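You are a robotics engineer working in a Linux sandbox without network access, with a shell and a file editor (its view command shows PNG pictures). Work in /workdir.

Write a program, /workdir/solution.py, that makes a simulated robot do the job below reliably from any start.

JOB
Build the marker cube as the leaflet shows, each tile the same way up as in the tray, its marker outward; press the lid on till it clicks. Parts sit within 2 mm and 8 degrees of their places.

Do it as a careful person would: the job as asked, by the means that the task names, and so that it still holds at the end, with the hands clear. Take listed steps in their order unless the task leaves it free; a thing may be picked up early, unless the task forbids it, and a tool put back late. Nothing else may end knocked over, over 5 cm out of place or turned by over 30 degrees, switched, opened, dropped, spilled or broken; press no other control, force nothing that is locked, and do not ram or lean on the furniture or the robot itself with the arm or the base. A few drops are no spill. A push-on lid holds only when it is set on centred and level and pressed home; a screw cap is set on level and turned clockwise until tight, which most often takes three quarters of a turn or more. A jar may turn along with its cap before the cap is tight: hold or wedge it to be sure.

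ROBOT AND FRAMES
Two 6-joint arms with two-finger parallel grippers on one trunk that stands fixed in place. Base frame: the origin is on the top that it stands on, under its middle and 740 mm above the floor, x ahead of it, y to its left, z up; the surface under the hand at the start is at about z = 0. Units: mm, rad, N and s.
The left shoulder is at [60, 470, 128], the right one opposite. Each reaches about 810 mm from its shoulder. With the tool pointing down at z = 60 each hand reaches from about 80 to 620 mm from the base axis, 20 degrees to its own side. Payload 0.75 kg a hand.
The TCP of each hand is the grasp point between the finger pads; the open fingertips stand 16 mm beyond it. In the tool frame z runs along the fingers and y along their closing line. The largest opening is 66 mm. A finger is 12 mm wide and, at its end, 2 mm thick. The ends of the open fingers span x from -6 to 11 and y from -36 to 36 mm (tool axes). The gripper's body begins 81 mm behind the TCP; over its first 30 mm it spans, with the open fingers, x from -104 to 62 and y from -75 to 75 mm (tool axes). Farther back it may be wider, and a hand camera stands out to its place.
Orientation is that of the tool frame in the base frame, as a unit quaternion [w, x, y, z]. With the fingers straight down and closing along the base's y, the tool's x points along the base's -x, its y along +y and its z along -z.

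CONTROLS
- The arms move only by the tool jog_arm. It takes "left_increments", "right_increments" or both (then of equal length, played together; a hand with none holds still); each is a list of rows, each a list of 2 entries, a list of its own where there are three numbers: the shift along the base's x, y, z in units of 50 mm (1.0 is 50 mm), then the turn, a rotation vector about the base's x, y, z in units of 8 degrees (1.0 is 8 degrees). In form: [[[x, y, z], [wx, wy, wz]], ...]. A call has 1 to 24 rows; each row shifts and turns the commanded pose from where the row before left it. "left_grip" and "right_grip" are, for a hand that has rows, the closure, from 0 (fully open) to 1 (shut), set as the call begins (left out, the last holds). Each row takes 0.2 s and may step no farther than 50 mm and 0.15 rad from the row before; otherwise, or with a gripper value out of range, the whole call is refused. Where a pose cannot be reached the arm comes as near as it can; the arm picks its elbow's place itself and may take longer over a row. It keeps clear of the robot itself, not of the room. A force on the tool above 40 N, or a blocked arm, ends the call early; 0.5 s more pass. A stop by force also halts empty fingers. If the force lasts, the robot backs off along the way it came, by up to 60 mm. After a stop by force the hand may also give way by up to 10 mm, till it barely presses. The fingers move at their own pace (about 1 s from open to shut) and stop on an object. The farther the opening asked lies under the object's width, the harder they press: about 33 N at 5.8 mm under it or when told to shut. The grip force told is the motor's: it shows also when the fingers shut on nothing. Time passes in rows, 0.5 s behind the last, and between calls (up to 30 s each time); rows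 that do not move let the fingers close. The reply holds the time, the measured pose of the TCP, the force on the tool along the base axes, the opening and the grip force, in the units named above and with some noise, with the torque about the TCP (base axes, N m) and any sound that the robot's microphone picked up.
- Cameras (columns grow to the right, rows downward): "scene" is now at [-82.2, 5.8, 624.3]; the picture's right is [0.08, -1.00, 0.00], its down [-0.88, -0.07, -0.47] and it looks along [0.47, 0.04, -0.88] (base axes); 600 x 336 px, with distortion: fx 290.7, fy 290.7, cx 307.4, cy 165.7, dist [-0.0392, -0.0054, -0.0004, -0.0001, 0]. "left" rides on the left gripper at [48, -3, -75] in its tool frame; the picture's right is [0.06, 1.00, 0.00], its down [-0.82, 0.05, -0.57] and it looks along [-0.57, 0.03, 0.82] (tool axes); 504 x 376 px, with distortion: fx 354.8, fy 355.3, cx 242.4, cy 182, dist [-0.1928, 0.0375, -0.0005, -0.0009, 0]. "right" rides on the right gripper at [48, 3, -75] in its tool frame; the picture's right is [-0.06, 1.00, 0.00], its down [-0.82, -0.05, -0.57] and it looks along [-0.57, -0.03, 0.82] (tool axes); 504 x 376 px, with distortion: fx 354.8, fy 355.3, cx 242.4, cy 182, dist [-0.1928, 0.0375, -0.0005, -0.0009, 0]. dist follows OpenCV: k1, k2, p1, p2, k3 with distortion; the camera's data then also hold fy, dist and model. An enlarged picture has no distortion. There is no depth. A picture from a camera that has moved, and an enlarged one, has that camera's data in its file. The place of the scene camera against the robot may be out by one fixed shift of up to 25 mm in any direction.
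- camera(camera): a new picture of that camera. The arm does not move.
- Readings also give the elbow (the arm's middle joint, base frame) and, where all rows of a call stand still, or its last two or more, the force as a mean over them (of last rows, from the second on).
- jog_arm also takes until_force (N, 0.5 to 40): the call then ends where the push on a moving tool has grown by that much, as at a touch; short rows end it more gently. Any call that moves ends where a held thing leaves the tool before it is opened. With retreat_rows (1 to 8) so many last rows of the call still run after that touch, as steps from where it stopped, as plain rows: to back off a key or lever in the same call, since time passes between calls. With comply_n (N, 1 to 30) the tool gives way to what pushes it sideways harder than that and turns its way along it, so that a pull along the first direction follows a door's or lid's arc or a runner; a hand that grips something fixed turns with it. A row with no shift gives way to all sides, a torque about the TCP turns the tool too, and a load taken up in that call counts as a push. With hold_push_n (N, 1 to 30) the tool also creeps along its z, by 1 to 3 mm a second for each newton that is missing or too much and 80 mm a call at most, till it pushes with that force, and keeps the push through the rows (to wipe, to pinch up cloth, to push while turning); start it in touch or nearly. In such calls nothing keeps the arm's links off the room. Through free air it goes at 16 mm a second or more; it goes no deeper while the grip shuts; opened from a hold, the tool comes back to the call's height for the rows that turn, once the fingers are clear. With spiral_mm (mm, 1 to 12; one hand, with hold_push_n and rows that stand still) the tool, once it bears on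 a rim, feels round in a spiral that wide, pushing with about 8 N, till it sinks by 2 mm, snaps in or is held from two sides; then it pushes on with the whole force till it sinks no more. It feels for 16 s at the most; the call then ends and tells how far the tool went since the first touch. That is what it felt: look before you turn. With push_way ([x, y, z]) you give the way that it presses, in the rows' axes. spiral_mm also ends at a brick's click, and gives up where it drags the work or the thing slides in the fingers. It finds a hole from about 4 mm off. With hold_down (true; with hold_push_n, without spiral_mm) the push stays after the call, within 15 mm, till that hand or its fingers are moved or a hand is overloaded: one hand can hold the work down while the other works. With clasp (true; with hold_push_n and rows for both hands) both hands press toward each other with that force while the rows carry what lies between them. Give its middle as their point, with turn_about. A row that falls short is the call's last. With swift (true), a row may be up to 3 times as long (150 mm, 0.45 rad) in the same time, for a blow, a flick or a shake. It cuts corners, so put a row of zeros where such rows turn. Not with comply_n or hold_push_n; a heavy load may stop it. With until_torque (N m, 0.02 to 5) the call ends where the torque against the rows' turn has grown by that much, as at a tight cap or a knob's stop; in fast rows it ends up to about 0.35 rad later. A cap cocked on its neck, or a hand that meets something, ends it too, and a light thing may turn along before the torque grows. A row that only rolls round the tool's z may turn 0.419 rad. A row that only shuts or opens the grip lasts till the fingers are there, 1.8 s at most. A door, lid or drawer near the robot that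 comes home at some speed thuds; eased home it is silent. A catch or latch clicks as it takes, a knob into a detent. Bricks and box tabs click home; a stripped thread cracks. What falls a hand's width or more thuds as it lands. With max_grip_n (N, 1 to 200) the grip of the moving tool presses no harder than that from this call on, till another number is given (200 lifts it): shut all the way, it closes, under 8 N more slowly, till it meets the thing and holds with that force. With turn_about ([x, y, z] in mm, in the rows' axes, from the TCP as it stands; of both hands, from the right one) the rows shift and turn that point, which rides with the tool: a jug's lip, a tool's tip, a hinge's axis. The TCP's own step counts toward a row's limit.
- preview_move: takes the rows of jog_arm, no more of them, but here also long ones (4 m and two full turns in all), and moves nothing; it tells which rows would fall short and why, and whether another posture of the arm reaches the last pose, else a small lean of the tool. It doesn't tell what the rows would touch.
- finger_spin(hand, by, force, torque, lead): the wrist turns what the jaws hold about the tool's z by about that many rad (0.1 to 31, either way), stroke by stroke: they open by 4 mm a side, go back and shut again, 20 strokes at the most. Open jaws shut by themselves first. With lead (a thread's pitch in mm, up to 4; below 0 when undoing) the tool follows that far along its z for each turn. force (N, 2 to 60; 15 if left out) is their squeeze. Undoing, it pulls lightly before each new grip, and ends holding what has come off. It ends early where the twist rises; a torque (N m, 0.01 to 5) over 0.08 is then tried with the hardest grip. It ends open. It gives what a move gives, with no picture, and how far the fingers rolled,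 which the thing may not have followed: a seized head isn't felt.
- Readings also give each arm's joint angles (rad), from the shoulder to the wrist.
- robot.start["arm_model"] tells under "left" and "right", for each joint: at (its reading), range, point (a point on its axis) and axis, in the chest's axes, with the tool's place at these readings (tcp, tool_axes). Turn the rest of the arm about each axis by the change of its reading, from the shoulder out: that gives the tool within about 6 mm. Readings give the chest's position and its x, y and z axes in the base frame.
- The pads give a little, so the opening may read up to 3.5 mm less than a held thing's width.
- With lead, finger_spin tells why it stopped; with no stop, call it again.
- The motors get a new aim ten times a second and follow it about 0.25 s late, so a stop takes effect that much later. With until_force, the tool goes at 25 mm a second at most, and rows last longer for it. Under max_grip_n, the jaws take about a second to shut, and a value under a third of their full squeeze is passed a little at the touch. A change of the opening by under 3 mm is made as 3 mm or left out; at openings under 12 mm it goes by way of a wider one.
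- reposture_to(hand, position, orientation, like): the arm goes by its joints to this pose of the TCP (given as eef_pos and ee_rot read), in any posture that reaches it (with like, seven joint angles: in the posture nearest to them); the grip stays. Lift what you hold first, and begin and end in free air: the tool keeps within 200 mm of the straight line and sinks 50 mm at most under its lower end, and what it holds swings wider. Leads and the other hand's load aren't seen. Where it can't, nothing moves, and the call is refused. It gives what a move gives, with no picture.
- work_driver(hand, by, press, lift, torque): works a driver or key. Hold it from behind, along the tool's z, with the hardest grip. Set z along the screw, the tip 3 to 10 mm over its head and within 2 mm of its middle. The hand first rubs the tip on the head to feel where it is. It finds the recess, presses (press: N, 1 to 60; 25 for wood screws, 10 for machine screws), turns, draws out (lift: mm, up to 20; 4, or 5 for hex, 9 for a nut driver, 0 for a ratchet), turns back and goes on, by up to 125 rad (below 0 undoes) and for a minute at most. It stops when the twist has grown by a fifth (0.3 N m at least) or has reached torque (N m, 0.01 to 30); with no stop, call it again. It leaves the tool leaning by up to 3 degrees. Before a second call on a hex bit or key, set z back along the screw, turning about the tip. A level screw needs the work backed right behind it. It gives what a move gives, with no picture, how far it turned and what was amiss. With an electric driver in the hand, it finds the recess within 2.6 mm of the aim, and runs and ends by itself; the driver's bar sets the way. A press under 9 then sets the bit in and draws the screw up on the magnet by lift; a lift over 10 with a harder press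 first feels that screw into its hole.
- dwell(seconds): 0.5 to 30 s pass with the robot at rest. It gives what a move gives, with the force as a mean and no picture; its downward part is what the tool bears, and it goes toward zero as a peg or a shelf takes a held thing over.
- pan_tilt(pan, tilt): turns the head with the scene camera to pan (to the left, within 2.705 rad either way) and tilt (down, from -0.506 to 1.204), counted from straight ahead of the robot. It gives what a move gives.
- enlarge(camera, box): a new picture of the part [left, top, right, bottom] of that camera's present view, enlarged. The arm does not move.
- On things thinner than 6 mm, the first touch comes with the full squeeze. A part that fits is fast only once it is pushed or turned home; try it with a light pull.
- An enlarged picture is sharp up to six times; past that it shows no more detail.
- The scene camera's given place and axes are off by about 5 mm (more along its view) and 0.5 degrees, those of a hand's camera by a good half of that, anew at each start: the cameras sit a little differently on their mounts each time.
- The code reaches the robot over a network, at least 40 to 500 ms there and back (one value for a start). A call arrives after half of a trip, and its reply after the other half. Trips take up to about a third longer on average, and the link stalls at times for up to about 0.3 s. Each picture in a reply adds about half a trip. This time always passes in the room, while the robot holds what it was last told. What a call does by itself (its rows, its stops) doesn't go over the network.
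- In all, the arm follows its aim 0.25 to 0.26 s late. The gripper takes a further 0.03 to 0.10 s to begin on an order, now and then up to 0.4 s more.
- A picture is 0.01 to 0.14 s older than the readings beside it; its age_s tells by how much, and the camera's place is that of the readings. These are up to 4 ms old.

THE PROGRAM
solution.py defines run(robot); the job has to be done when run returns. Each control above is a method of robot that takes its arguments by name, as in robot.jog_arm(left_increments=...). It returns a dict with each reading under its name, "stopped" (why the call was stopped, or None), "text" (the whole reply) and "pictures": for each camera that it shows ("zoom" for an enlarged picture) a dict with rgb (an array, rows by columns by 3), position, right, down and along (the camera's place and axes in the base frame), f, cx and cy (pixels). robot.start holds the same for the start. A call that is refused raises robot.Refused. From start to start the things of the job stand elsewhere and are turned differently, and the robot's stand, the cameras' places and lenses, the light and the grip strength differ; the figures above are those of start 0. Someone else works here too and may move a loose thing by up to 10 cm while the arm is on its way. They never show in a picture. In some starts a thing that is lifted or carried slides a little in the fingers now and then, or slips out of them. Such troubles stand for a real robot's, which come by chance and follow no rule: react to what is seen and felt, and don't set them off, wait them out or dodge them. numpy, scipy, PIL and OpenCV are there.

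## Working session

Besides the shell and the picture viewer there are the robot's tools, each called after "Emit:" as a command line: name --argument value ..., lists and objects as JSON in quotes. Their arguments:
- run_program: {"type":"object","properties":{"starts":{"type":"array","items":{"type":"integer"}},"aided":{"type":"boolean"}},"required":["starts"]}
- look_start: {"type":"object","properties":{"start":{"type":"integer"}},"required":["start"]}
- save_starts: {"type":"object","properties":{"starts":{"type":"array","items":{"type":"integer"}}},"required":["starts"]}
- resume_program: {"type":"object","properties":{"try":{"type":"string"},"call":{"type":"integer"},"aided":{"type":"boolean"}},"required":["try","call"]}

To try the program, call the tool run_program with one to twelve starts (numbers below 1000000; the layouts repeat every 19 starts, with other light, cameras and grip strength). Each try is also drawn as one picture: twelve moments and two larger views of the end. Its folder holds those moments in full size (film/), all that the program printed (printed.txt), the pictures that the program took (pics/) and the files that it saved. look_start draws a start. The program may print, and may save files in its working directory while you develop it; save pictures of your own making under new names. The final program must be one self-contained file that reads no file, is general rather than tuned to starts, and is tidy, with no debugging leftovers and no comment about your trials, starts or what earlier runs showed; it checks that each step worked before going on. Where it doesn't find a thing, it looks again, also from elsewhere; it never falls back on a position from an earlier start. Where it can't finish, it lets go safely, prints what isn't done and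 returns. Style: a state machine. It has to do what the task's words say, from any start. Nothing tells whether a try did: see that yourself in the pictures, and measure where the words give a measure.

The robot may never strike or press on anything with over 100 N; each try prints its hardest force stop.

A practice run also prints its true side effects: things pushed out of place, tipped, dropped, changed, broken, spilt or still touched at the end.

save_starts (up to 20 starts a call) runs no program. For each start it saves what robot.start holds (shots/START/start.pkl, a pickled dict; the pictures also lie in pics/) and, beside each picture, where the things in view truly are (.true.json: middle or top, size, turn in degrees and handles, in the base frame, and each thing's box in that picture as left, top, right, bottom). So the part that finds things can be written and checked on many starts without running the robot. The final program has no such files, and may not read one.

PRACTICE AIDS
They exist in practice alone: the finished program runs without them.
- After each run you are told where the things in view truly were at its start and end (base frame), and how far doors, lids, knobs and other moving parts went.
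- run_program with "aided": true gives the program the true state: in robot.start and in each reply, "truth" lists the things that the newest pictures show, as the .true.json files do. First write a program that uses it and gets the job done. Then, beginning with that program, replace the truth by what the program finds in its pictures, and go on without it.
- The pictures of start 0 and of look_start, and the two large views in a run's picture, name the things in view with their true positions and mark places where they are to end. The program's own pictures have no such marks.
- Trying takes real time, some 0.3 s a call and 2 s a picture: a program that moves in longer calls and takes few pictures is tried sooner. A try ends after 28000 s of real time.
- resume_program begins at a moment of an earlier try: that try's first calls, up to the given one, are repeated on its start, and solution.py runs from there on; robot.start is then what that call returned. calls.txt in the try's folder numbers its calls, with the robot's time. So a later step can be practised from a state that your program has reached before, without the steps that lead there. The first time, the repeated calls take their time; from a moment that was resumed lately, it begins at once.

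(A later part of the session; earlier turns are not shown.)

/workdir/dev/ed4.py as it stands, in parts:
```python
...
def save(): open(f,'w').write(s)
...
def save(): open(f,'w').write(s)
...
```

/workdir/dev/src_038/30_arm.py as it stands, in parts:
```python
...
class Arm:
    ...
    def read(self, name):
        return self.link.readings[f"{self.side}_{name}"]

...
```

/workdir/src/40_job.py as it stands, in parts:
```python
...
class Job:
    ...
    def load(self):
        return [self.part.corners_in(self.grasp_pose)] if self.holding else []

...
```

Emit:
run_program --starts '[106,107,108,109,110,111,112,113,114,115,116,117]'

```text
start 106: the program ran to its end; ended at 332 s after 257 calls; force stops 0; side effects: none; picture: runs/038_start106/film.png
truly, at the start (base frame, mm): cube frame middle [211.0, 3.0, 25.0], turned -75.0 degrees; brass ballast middle [90.0, -22.0, 7.0], turned 57.0 degrees; rubber damper middle [95.0, 238.0, 9.0], turned -92.0 degrees; motion sensor middle [187.0, 234.0, 9.0], turned -92.0 degrees; red marker tile middle [205.0, -141.0, 26.0], turned -89.0 degrees; green marker tile middle [116.0, -226.0, 26.0], turned -89.0 degrees; yellow marker tile middle [206.0, -225.0, 26.0], turned -89.0 degrees; orange marker tile middle [115.0, -142.0, 26.0], turned -89.0 degrees; cube lid middle [118.0, 135.0, 11.0], turned 88.0 degrees; marker cube leaflet middle [463.0, 28.0, 133.0], turned -93.0 degrees; marker tile tray middle [160.0, -184.0, 7.0], turned -89.0 degrees; cube core tray middle [145.0, 194.0, 6.0], turned -92.0 degrees
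truly, at the end (base frame, mm): cube frame middle [211.0, 4.0, 25.0], turned -73.0 degrees; red marker tile middle [188.0, -2.0, 28.0], turned -73.0 degrees; orange marker tile middle [204.0, 27.0, 28.0], turned -163.0 degrees; cube lid middle [211.0, 4.0, 50.0], turned -73.0 degrees; cube core tray middle [145.0, 194.0, 6.0], turned -92.0 degrees; marker tile tray middle [160.0, -184.0, 7.0], turned -89.0 degrees; marker cube leaflet middle [463.0, 28.0, 133.0], turned -93.0 degrees
the cube is built

start 107: the program ran to its end; ended at 371 s after 257 calls; force stops 0; side effects: none; picture: runs/038_start107/film.png
truly, at the start (base frame, mm): cube frame middle [185.0, -18.0, 25.0], turned -95.0 degrees; brass ballast middle [116.0, 26.0, 7.0], turned -99.0 degrees; rubber damper middle [96.0, 234.0, 9.0], turned -92.0 degrees; motion sensor middle [188.0, 231.0, 9.0], turned -92.0 degrees; red marker tile middle [190.0, -148.0, 26.0], turned -90.0 degrees; green marker tile middle [100.0, -232.0, 26.0], turned -90.0 degrees; yellow marker tile middle [190.0, -232.0, 26.0], turned -90.0 degrees; orange marker tile middle [100.0, -148.0, 26.0], turned -90.0 degrees; cube lid middle [185.0, 151.0, 11.0], turned -92.0 degrees; marker cube leaflet middle [451.0, 59.0, 133.0], turned -87.0 degrees; marker tile tray middle [145.0, -190.0, 7.0], turned -90.0 degrees; cube core tray middle [147.0, 190.0, 6.0], turned -92.0 degrees
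truly, at the end (base frame, mm): cube frame middle [183.0, -16.0, 25.0], turned -95.0 degrees; red marker tile middle [160.0, -14.0, 28.0], turned -95.0 degrees; cube lid middle [183.0, -16.0, 50.0], turned -95.0 degrees; cube core tray middle [147.0, 190.0, 6.0], turned -92.0 degrees; marker tile tray middle [145.0, -190.0, 7.0], turned -90.0 degrees; marker cube leaflet middle [451.0, 59.0, 133.0], turned -87.0 degrees
the cube is built

start 108: the program ran to its end; ended at 384 s after 236 calls; force stops 0; side effects: none; picture: runs/038_start108/film.png
truly, at the start (base frame, mm): cube frame middle [200.0, 39.0, 25.0], turned -90.0 degrees; brass ballast middle [87.0, 44.0, 7.0], turned 4.0 degrees; rubber damper middle [101.0, 232.0, 9.0], turned -91.0 degrees; motion sensor middle [192.0, 230.0, 9.0], turned -91.0 degrees; red marker tile middle [191.0, -141.0, 26.0], turned -89.0 degrees; green marker tile middle [103.0, -226.0, 26.0], turned -89.0 degrees; yellow marker tile middle [193.0, -225.0, 26.0], turned -89.0 degrees; orange marker tile middle [101.0, -142.0, 26.0], turned -89.0 degrees; cube lid middle [191.0, 150.0, 11.0], turned -91.0 degrees; marker cube leaflet middle [395.0, -31.0, 133.0], turned -89.0 degrees; cube core tray middle [151.0, 189.0, 6.0], turned -91.0 degrees; marker tile tray middle [147.0, -183.0, 7.0], turned -89.0 degrees
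truly, at the end (base frame, mm): cube frame middle [198.0, 38.0, 25.0], turned -91.0 degrees; brass ballast middle [198.0, 38.0, 13.0], turned 4.0 degrees; rubber damper middle [198.0, 37.0, 25.0], turned -93.0 degrees; red marker tile middle [175.0, 38.0, 28.0], turned -91.0 degrees; cube lid middle [198.0, 38.0, 50.0], turned -91.0 degrees; cube core tray middle [151.0, 189.0, 6.0], turned -91.0 degrees; marker tile tray middle [147.0, -184.0, 7.0], turned -89.0 degrees; marker cube leaflet middle [395.0, -31.0, 133.0], turned -89.0 degrees
the cube is built

start 109: the program ran to its end; ended at 325 s after 248 calls; force stops 0; side effects: none; picture: runs/038_start109/film.png
truly, at the start (base frame, mm): cube frame middle [101.0, 8.0, 25.0], turned -78.0 degrees; brass ballast middle [65.0, 156.0, 11.0], turned 67.0 degrees; rubber damper middle [61.0, 226.0, 9.0], turned -89.0 degrees; motion sensor middle [153.0, 227.0, 9.0], turned -89.0 degrees; red marker tile middle [150.0, -150.0, 26.0], turned -88.0 degrees; green marker tile middle [63.0, -237.0, 26.0], turned -88.0 degrees; yellow marker tile middle [153.0, -234.0, 26.0], turned -88.0 degrees; orange marker tile middle [60.0, -153.0, 26.0], turned -88.0 degrees; cube lid middle [155.0, 147.0, 11.0], turned -89.0 degrees; marker cube leaflet middle [418.0, -47.0, 133.0], turned -87.0 degrees; marker tile tray middle [106.0, -193.0, 7.0], turned -88.0 degrees; cube core tray middle [114.0, 185.0, 6.0], turned -89.0 degrees
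truly, at the end (base frame, mm): cube frame middle [99.0, 11.0, 25.0], turned -78.0 degrees; brass ballast middle [99.0, 11.0, 13.0], turned 84.0 degrees; rubber damper middle [99.0, 11.0, 25.0], turned -66.0 degrees; red marker tile middle [76.0, 6.0, 28.0], turned -78.0 degrees; cube lid middle [99.0, 11.0, 50.0], turned -78.0 degrees; cube core tray middle [114.0, 185.0, 6.0], turned -89.0 degrees; marker tile tray middle [106.0, -195.0, 7.0], turned -88.0 degrees; marker cube leaflet middle [418.0, -47.0, 133.0], turned -87.0 degrees
the cube is built

start 110: the program ran to its end; ended at 395 s after 285 calls; force stops 0; side effects: none; picture: runs/038_start110/film.png
truly, at the start (base frame, mm): cube frame middle [213.0, -20.0, 25.0], turned -78.0 degrees; brass ballast middle [65.0, 139.0, 11.0], turned -64.0 degrees; rubber damper middle [93.0, 232.0, 9.0], turned -90.0 degrees; motion sensor middle [185.0, 232.0, 9.0], turned -90.0 degrees; red marker tile middle [197.0, -145.0, 26.0], turned -90.0 degrees; green marker tile middle [108.0, -230.0, 26.0], turned -90.0 degrees; yellow marker tile middle [198.0, -229.0, 26.0], turned -90.0 degrees; orange marker tile middle [107.0, -146.0, 26.0], turned -90.0 degrees; cube lid middle [162.0, 142.0, 11.0], turned 99.0 degrees; marker cube leaflet middle [403.0, 5.0, 133.0], turned -88.0 degrees; marker tile tray middle [152.0, -187.0, 7.0], turned -90.0 degrees; cube core tray middle [145.0, 190.0, 6.0], turned -90.0 degrees
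truly, at the end (base frame, mm): cube frame middle [264.0, 22.0, 25.0], turned -79.0 degrees; brass ballast middle [264.0, 22.0, 13.0], turned 122.0 degrees; rubber damper middle [264.0, 22.0, 25.0], turned -173.0 degrees; motion sensor middle [264.0, 22.0, 34.0], turned -173.0 degrees; red marker tile middle [241.0, 18.0, 28.0], turned -78.0 degrees; green marker tile middle [268.0, -1.0, 28.0], turned 11.0 degrees; orange marker tile middle [259.0, 45.0, 28.0], turned -169.0 degrees; cube lid middle [264.0, 22.0, 50.0], turned -79.0 degrees; cube core tray middle [145.0, 190.0, 6.0], turned -90.0 degrees; marker tile tray middle [152.0, -189.0, 7.0], turned -89.0 degrees; marker cube leaflet middle [403.0, 5.0, 133.0], turned -88.0 degrees
sight_frame: the frame is not where it was
the cube is built

start 111: the program ran to its end; ended at 556 s after 471 calls; force stops 0; side effects: none; picture: runs/038_start111/film.png
truly, at the start (base frame, mm): cube frame middle [204.0, -13.0, 25.0], turned -72.0 degrees; brass ballast middle [110.0, 22.0, 7.0], turned 60.0 degrees; rubber damper middle [93.0, 232.0, 9.0], turned -90.0 degrees; motion sensor middle [185.0, 232.0, 9.0], turned -90.0 degrees; red marker tile middle [190.0, -148.0, 26.0], turned -90.0 degrees; green marker tile middle [100.0, -232.0, 26.0], turned -90.0 degrees; yellow marker tile middle [190.0, -232.0, 26.0], turned -90.0 degrees; orange marker tile middle [100.0, -148.0, 26.0], turned -90.0 degrees; cube lid middle [206.0, 160.0, 11.0], turned -77.0 degrees; marker cube leaflet middle [442.0, 6.0, 133.0], turned -108.0 degrees; marker tile tray middle [145.0, -190.0, 7.0], turned -90.0 degrees; cube core tray middle [145.0, 190.0, 6.0], turned -90.0 degrees
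truly, at the end (base frame, mm): cube frame middle [203.0, -13.0, 25.0], turned -76.0 degrees; brass ballast middle [203.0, -13.0, 13.0], turned -33.0 degrees; rubber damper middle [203.0, -13.0, 25.0], turned -78.0 degrees; red marker tile middle [180.0, -19.0, 28.0], turned -76.0 degrees; orange marker tile middle [197.0, 10.0, 28.0], turned -166.0 degrees; cube lid middle [203.0, -13.0, 50.0], turned -76.0 degrees; cube core tray middle [145.0, 190.0, 6.0], turned -90.0 degrees; marker tile tray middle [145.0, -193.0, 7.0], turned -90.0 degrees; marker cube leaflet middle [442.0, 6.0, 133.0], turned -108.0 degrees
carry: stopped in row 13 (right hand): the held thing left the tool; the commanded pose is now the measured one
approach: the brass ballast is not where it was
the cube is built

start 112: the program ran to its end; ended at 391 s after 246 calls; force stops 0; side effects: none; picture: runs/038_start112/film.png
truly, at the start (base frame, mm): cube frame middle [171.0, 26.0, 25.0], turned -75.0 degrees; brass ballast middle [68.0, 168.0, 11.0], turned 71.0 degrees; rubber damper middle [93.0, 232.0, 9.0], turned -90.0 degrees; motion sensor middle [185.0, 232.0, 9.0], turned -90.0 degrees; red marker tile middle [190.0, -148.0, 26.0], turned -90.0 degrees; green marker tile middle [100.0, -232.0, 26.0], turned -90.0 degrees; yellow marker tile middle [190.0, -232.0, 26.0], turned -90.0 degrees; orange marker tile middle [100.0, -148.0, 26.0], turned -90.0 degrees; cube lid middle [196.0, 134.0, 11.0], turned -94.0 degrees; marker cube leaflet middle [416.0, -2.0, 133.0], turned -104.0 degrees; marker tile tray middle [145.0, -190.0, 7.0], turned -90.0 degrees; cube core tray middle [145.0, 190.0, 6.0], turned -90.0 degrees
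truly, at the end (base frame, mm): cube frame middle [168.0, 24.0, 25.0], turned -75.0 degrees; red marker tile middle [145.0, 18.0, 28.0], turned -75.0 degrees; orange marker tile middle [162.0, 47.0, 28.0], turned -165.0 degrees; cube lid middle [168.0, 24.0, 50.0], turned -75.0 degrees; marker tile tray middle [145.0, -192.0, 7.0], turned -90.0 degrees; cube core tray middle [145.0, 190.0, 6.0], turned -90.0 degrees; marker cube leaflet middle [416.0, -2.0, 133.0], turned -104.0 degrees
the cube is built

start 113: the program ran to its end; ended at 377 s after 265 calls; force stops 0; side effects: none; picture: runs/038_start113/film.png
truly, at the start (base frame, mm): cube frame middle [188.0, 13.0, 25.0], turned -57.0 degrees; brass ballast middle [100.0, 17.0, 7.0], turned 26.0 degrees; rubber damper middle [87.0, 238.0, 9.0], turned -92.0 degrees; motion sensor middle [179.0, 234.0, 9.0], turned -92.0 degrees; red marker tile middle [196.0, -150.0, 26.0], turned -89.0 degrees; green marker tile middle [107.0, -235.0, 26.0], turned -89.0 degrees; yellow marker tile middle [197.0, -234.0, 26.0], turned -89.0 degrees; orange marker tile middle [106.0, -151.0, 26.0], turned -89.0 degrees; cube lid middle [75.0, 144.0, 11.0], turned 64.0 degrees; marker cube leaflet middle [453.0, -55.0, 133.0], turned -79.0 degrees; marker tile tray middle [152.0, -193.0, 7.0], turned -89.0 degrees; cube core tray middle [137.0, 194.0, 6.0], turned -92.0 degrees
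truly, at the end (base frame, mm): cube frame middle [187.0, 15.0, 25.0], turned -58.0 degrees; brass ballast middle [187.0, 16.0, 13.0], turned 46.0 degrees; rubber damper middle [187.0, 15.0, 25.0], turned -65.0 degrees; red marker tile middle [167.0, 3.0, 28.0], turned -58.0 degrees; yellow marker tile middle [207.0, 28.0, 28.0], turned 122.0 degrees; orange marker tile middle [175.0, 36.0, 28.0], turned -148.0 degrees; cube lid middle [187.0, 15.0, 50.0], turned -58.0 degrees; cube core tray middle [137.0, 194.0, 6.0], turned -92.0 degrees; marker tile tray middle [152.0, -190.0, 7.0], turned -89.0 degrees; marker cube leaflet middle [453.0, -55.0, 133.0], turned -79.0 degrees
carry: stopped in row 1 (left hand): the held thing left the tool; the commanded pose is now the measured one
inspect: the lid is not at its place
the cube is built

start 114: the program ran to its end; ended at 353 s after 242 calls; force stops 0; side effects: none; picture: runs/038_start114/film.png
truly, at the start (base frame, mm): cube frame middle [155.0, -29.0, 25.0], turned -120.0 degrees; brass ballast middle [132.0, 166.0, 11.0], turned -132.0 degrees; rubber damper middle [93.0, 232.0, 9.0], turned -90.0 degrees; motion sensor middle [185.0, 232.0, 9.0], turned -90.0 degrees; red marker tile middle [190.0, -148.0, 26.0], turned -90.0 degrees; green marker tile middle [100.0, -232.0, 26.0], turned -90.0 degrees; yellow marker tile middle [190.0, -232.0, 26.0], turned -90.0 degrees; orange marker tile middle [100.0, -148.0, 26.0], turned -90.0 degrees; cube lid middle [215.0, 140.0, 11.0], turned -172.0 degrees; marker cube leaflet middle [425.0, -43.0, 133.0], turned -102.0 degrees; marker tile tray middle [145.0, -190.0, 7.0], turned -90.0 degrees; cube core tray middle [145.0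, 190.0, 6.0], turned -90.0 degrees
truly, at the end (base frame, mm): cube frame middle [153.0, -30.0, 25.0], turned -120.0 degrees; brass ballast middle [153.0, -30.0, 13.0], turned -166.0 degrees; rubber damper middle [153.0, -30.0, 25.0], turned -121.0 degrees; motion sensor middle [153.0, -30.0, 34.0], turned -125.0 degrees; red marker tile middle [132.0, -18.0, 28.0], turned -120.0 degrees; orange marker tile middle [165.0, -9.0, 28.0], turned 150.0 degrees; cube lid middle [153.0, -30.0, 50.0], turned -120.0 degrees; cube core tray middle [141.0, 191.0, 6.0], turned -89.0 degrees; marker tile tray middle [145.0, -190.0, 7.0], turned -90.0 degrees; marker cube leaflet middle [425.0, -43.0, 133.0], turned -102.0 degrees
the cube is built

start 115: the program ran to its end; ended at 456 s after 284 calls; force stops 0; side effects: none; picture: runs/038_start115/film.png
truly, at the start (base frame, mm): cube frame middle [154.0, -27.0, 25.0], turned -72.0 degrees; brass ballast middle [63.0, 128.0, 11.0], turned -56.0 degrees; rubber damper middle [43.0, 232.0, 9.0], turned -90.0 degrees; motion sensor middle [135.0, 232.0, 9.0], turned -90.0 degrees; red marker tile middle [140.0, -148.0, 26.0], turned -90.0 degrees; green marker tile middle [50.0, -232.0, 26.0], turned -90.0 degrees; yellow marker tile middle [140.0, -232.0, 26.0], turned -90.0 degrees; orange marker tile middle [50.0, -148.0, 26.0], turned -90.0 degrees; cube lid middle [149.0, 134.0, 11.0], turned 60.0 degrees; marker cube leaflet middle [415.0, -56.0, 133.0], turned -96.0 degrees; cube core tray middle [95.0, 190.0, 6.0], turned -90.0 degrees; marker tile tray middle [95.0, -190.0, 7.0], turned -90.0 degrees
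truly, at the end (base frame, mm): cube frame middle [152.0, -26.0, 25.0], turned -72.0 degrees; brass ballast middle [152.0, -25.0, 13.0], turned -96.0 degrees; red marker tile middle [130.0, -33.0, 28.0], turned -72.0 degrees; yellow marker tile middle [175.0, -18.0, 28.0], turned 108.0 degrees; cube lid middle [152.0, -26.0, 50.0], turned -72.0 degrees; cube core tray middle [95.0, 190.0, 6.0], turned -90.0 degrees; marker tile tray middle [95.0, -190.0, 7.0], turned -90.0 degrees; marker cube leaflet middle [415.0, -56.0, 133.0], turned -96.0 degrees
the cube is built

start 116: the program ran to its end; ended at 401 s after 244 calls; force stops 0; side effects: none; picture: runs/038_start116/film.png
truly, at the start (base frame, mm): cube frame middle [164.0, -20.0, 25.0], turned -120.0 degrees; brass ballast middle [134.0, 162.0, 11.0], turned -152.0 degrees; rubber damper middle [93.0, 232.0, 9.0], turned -90.0 degrees; motion sensor middle [185.0, 232.0, 9.0], turned -90.0 degrees; red marker tile middle [190.0, -148.0, 26.0], turned -90.0 degrees; green marker tile middle [100.0, -232.0, 26.0], turned -90.0 degrees; yellow marker tile middle [190.0, -232.0, 26.0], turned -90.0 degrees; orange marker tile middle [100.0, -148.0, 26.0], turned -90.0 degrees; cube lid middle [107.0, 73.0, 9.0], turned -90.0 degrees; marker cube leaflet middle [468.0, 23.0, 133.0], turned -96.0 degrees; marker tile tray middle [145.0, -190.0, 7.0], turned -90.0 degrees; cube core tray middle [145.0, 190.0, 6.0], turned -90.0 degrees
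truly, at the end (base frame, mm): cube frame middle [161.0, -17.0, 25.0], turned -120.0 degrees; brass ballast middle [161.0, -17.0, 13.0], turned 177.0 degrees; rubber damper middle [161.0, -17.0, 25.0], turned -115.0 degrees; red marker tile middle [140.0, -5.0, 28.0], turned -120.0 degrees; cube lid middle [161.0, -17.0, 50.0], turned -120.0 degrees; cube core tray middle [145.0, 190.0, 6.0], turned -90.0 degrees; marker tile tray middle [145.0, -193.0, 7.0], turned -90.0 degrees; marker cube leaflet middle [468.0, 23.0, 133.0], turned -96.0 degrees
the cube is built

start 117: the program ran to its end; ended at 427 s after 260 calls; force stops 0; side effects: none; picture: runs/038_start117/film.png
truly, at the start (base frame, mm): cube frame middle [211.0, -24.0, 25.0], turned -75.0 degrees; brass ballast middle [121.0, 119.0, 11.0], turned 102.0 degrees; rubber damper middle [93.0, 232.0, 9.0], turned -90.0 degrees; motion sensor middle [185.0, 232.0, 9.0], turned -90.0 degrees; red marker tile middle [190.0, -148.0, 26.0], turned -90.0 degrees; green marker tile middle [100.0, -232.0, 26.0], turned -90.0 degrees; yellow marker tile middle [190.0, -232.0, 26.0], turned -90.0 degrees; orange marker tile middle [100.0, -148.0, 26.0], turned -90.0 degrees; cube lid middle [188.0, 165.0, 11.0], turned -179.0 degrees; marker cube leaflet middle [454.0, -63.0, 133.0], turned -96.0 degrees; marker tile tray middle [145.0, -190.0, 7.0], turned -90.0 degrees; cube core tray middle [145.0, 190.0, 6.0], turned -90.0 degrees
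truly, at the end (base frame, mm): cube frame middle [210.0, -23.0, 25.0], turned -76.0 degrees; brass ballast middle [211.0, -23.0, 13.0], turned -157.0 degrees; rubber damper middle [211.0, -23.0, 25.0], turned -73.0 degrees; motion sensor middle [210.0, -23.0, 34.0], turned -73.0 degrees; red marker tile middle [187.0, -29.0, 28.0], turned -76.0 degrees; green marker tile middle [217.0, -46.0, 28.0], turned 14.0 degrees; orange marker tile middle [204.0, 0.0, 28.0], turned -165.0 degrees; cube lid middle [210.0, -23.0, 50.0], turned -76.0 degrees; marker tile tray middle [145.0, -189.0, 7.0], turned -90.0 degrees; cube core tray middle [145.0, 190.0, 6.0], turned -90.0 degrees; marker cube leaflet middle [454.0, -63.0, 133.0], turned -96.0 degrees
the cube is built
```

```bash
cd /workdir/runs; ls 038_start111 038_start111/film | head -40; ls 038_start111/pics | tail -12; head -30 038_start110/calls.txt | cut -c1-160; grep -il "leant\|thud" 038*/*.txt
```

```text
038_start111:
calls.txt
film
film.png
pics
printed.txt
solution.py

038_start111/film:
00_0s.png
01_23s.png
02_57s.png
03_85s.png
04_111s.png
05_139s.png
06_182s.png
07_230s.png
08_277s.png
09_383s.png
10_475s.png
11_556s.png
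489_left.json
489_left.png
492_zoom.json
492_zoom.png
495_zoom.json
495_zoom.png
497_zoom.json
497_zoom.png
500_zoom.json
500_zoom.png
510_zoom.json
510_zoom.png
1 3.9 s jog_arm
2 4.8 s reposture_to
3 8.3 s jog_arm
4 9.2 s reposture_to
5 10.4 s pan_tilt
6 10.6 s camera
7 10.8 s enlarge
8 11.7 s enlarge
9 12.1 s preview_move
10 15.6 s jog_arm
11 15.7 s camera
12 18.7 s jog_arm
13 18.8 s enlarge
14 20.4 s jog_arm
15 21.7 s jog_arm
16 25.4 s jog_arm
17 26.2 s reposture_to
18 26.3 s enlarge
19 27.2 s enlarge
20 27.8 s preview_move
21 31.1 s jog_arm
22 31.2 s camera
23 34.0 s jog_arm
24 34.1 s enlarge
25 34.5 s preview_move
26 38.0 s jog_arm
27 38.1 s camera
28 39.7 s jog_arm
29 39.8 s enlarge
30 41.6 s jog_arm
```

View /workdir/runs/038_start111/film.png

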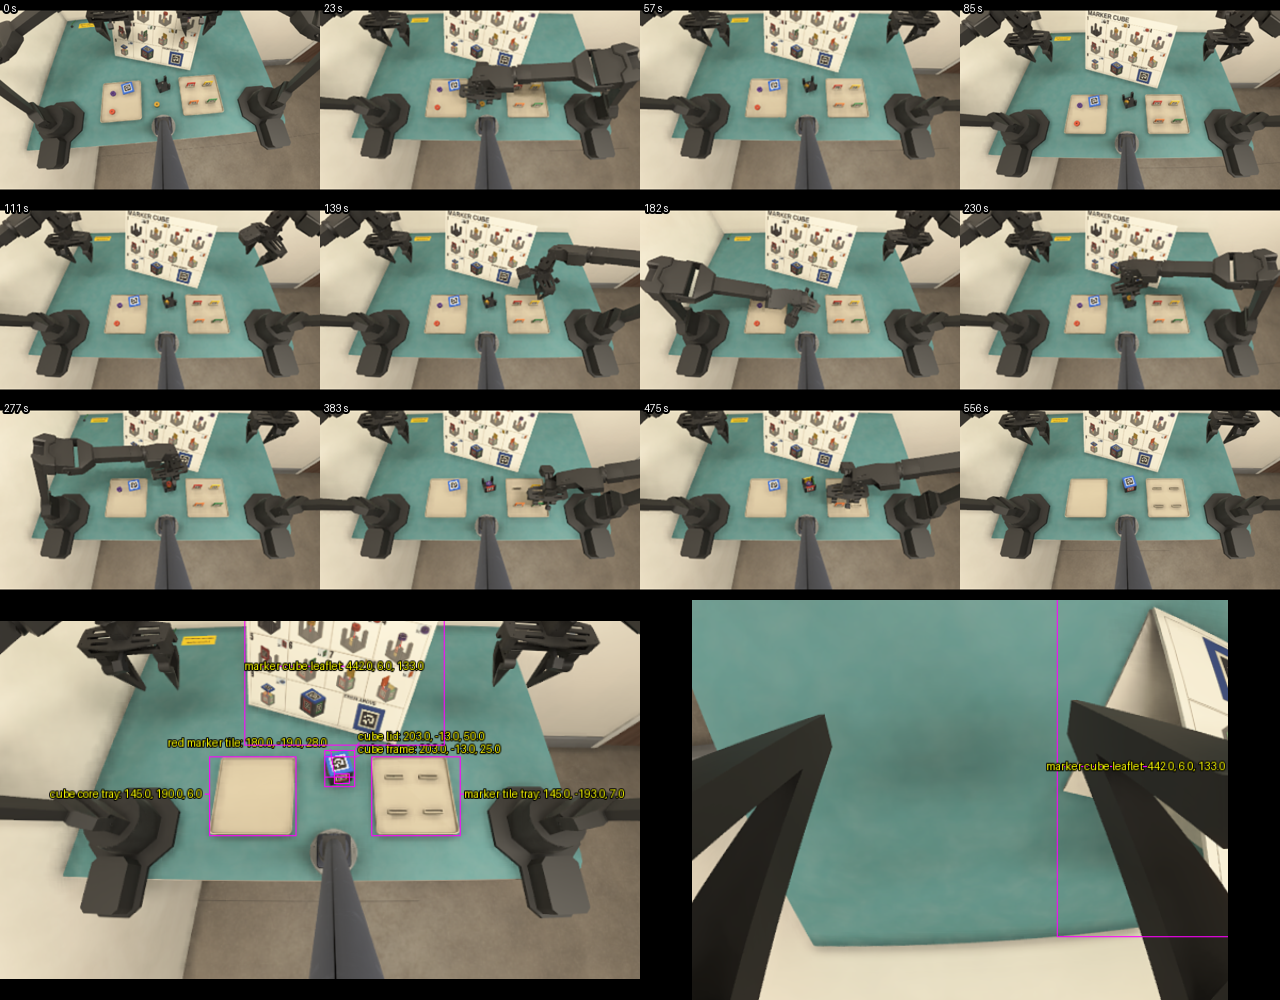

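```bash
cd /workdir/dev; cat > t45.py <<'EOF'
import glob,json,sys
from PIL import Image,ImageDraw
runs=sorted(glob.glob('/workdir/runs/%s*'%sys.argv[1])); W,H=320,239
M=Image.new('RGB',(W*6,H*4))
for k,d in enumerate(runs):
    fs=sorted(glob.glob(d+'/pics/*.json'),key=lambda f:int(f.split('/')[-1].split('_')[0])); fs=[f for f in fs if 'true' not in f]
    head=[json.load(open(f))['position'][2]>500 for f in fs]
    firsts=[i for i in range(1,len(fs)) if head[i] and not head[i-1]]
    i=firsts[-2 if 'lid' in open(d+'/printed.txt').read() else -1]-1
    for j,f in enumerate((fs[i],fs[-1])):
        im=Image.open(f[:-5]+'.png').convert('RGB').resize((W,H)); ImageDraw.Draw(im).text((3,3),d[-3:],fill=(255,255,0)); M.paste(im,(W*(2*(k%3)+j),H*(k//3)))
M.save('a.png')
EOF
python t45.py 038
```

```text
(no output)
```

View /workdir/dev/a.png

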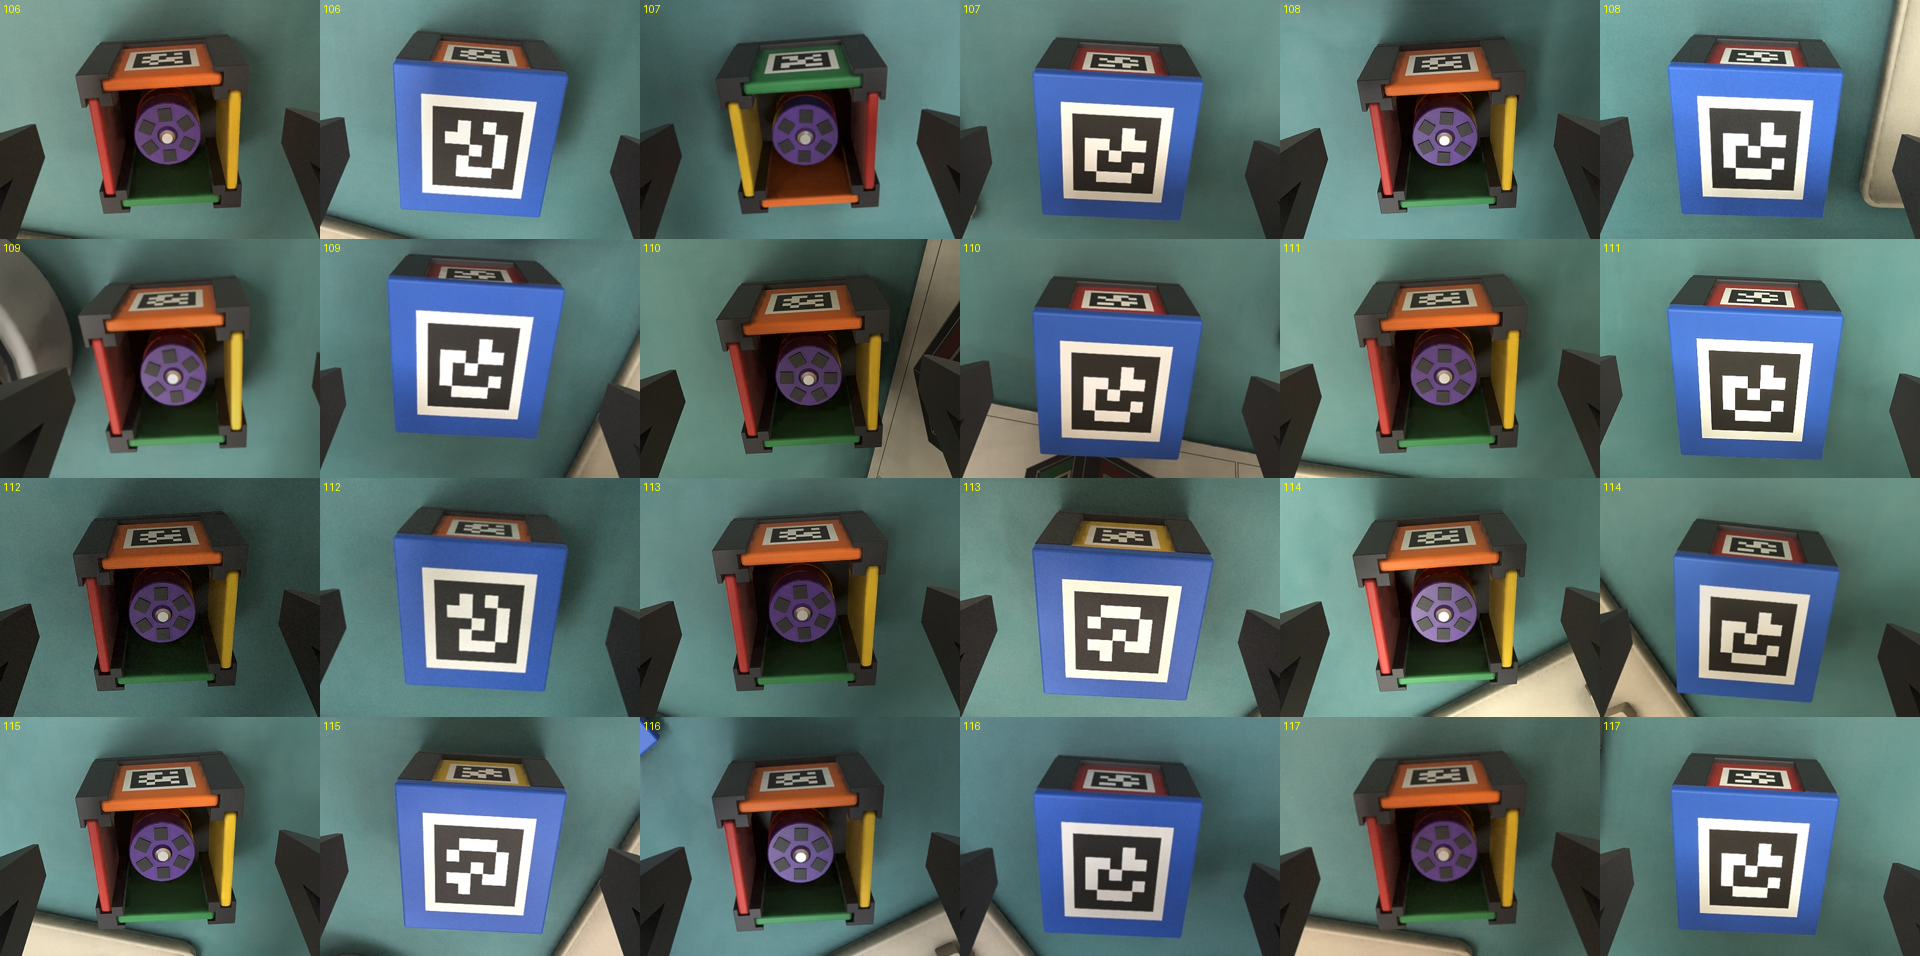

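```bash
cd /workdir; md5sum solution.py runs/038_start117/solution.py
```

```text
8457d847def9f14efb65e7b561ea762c  solution.py
8457d847def9f14efb65e7b561ea762c  runs/038_start117/solution.py
```

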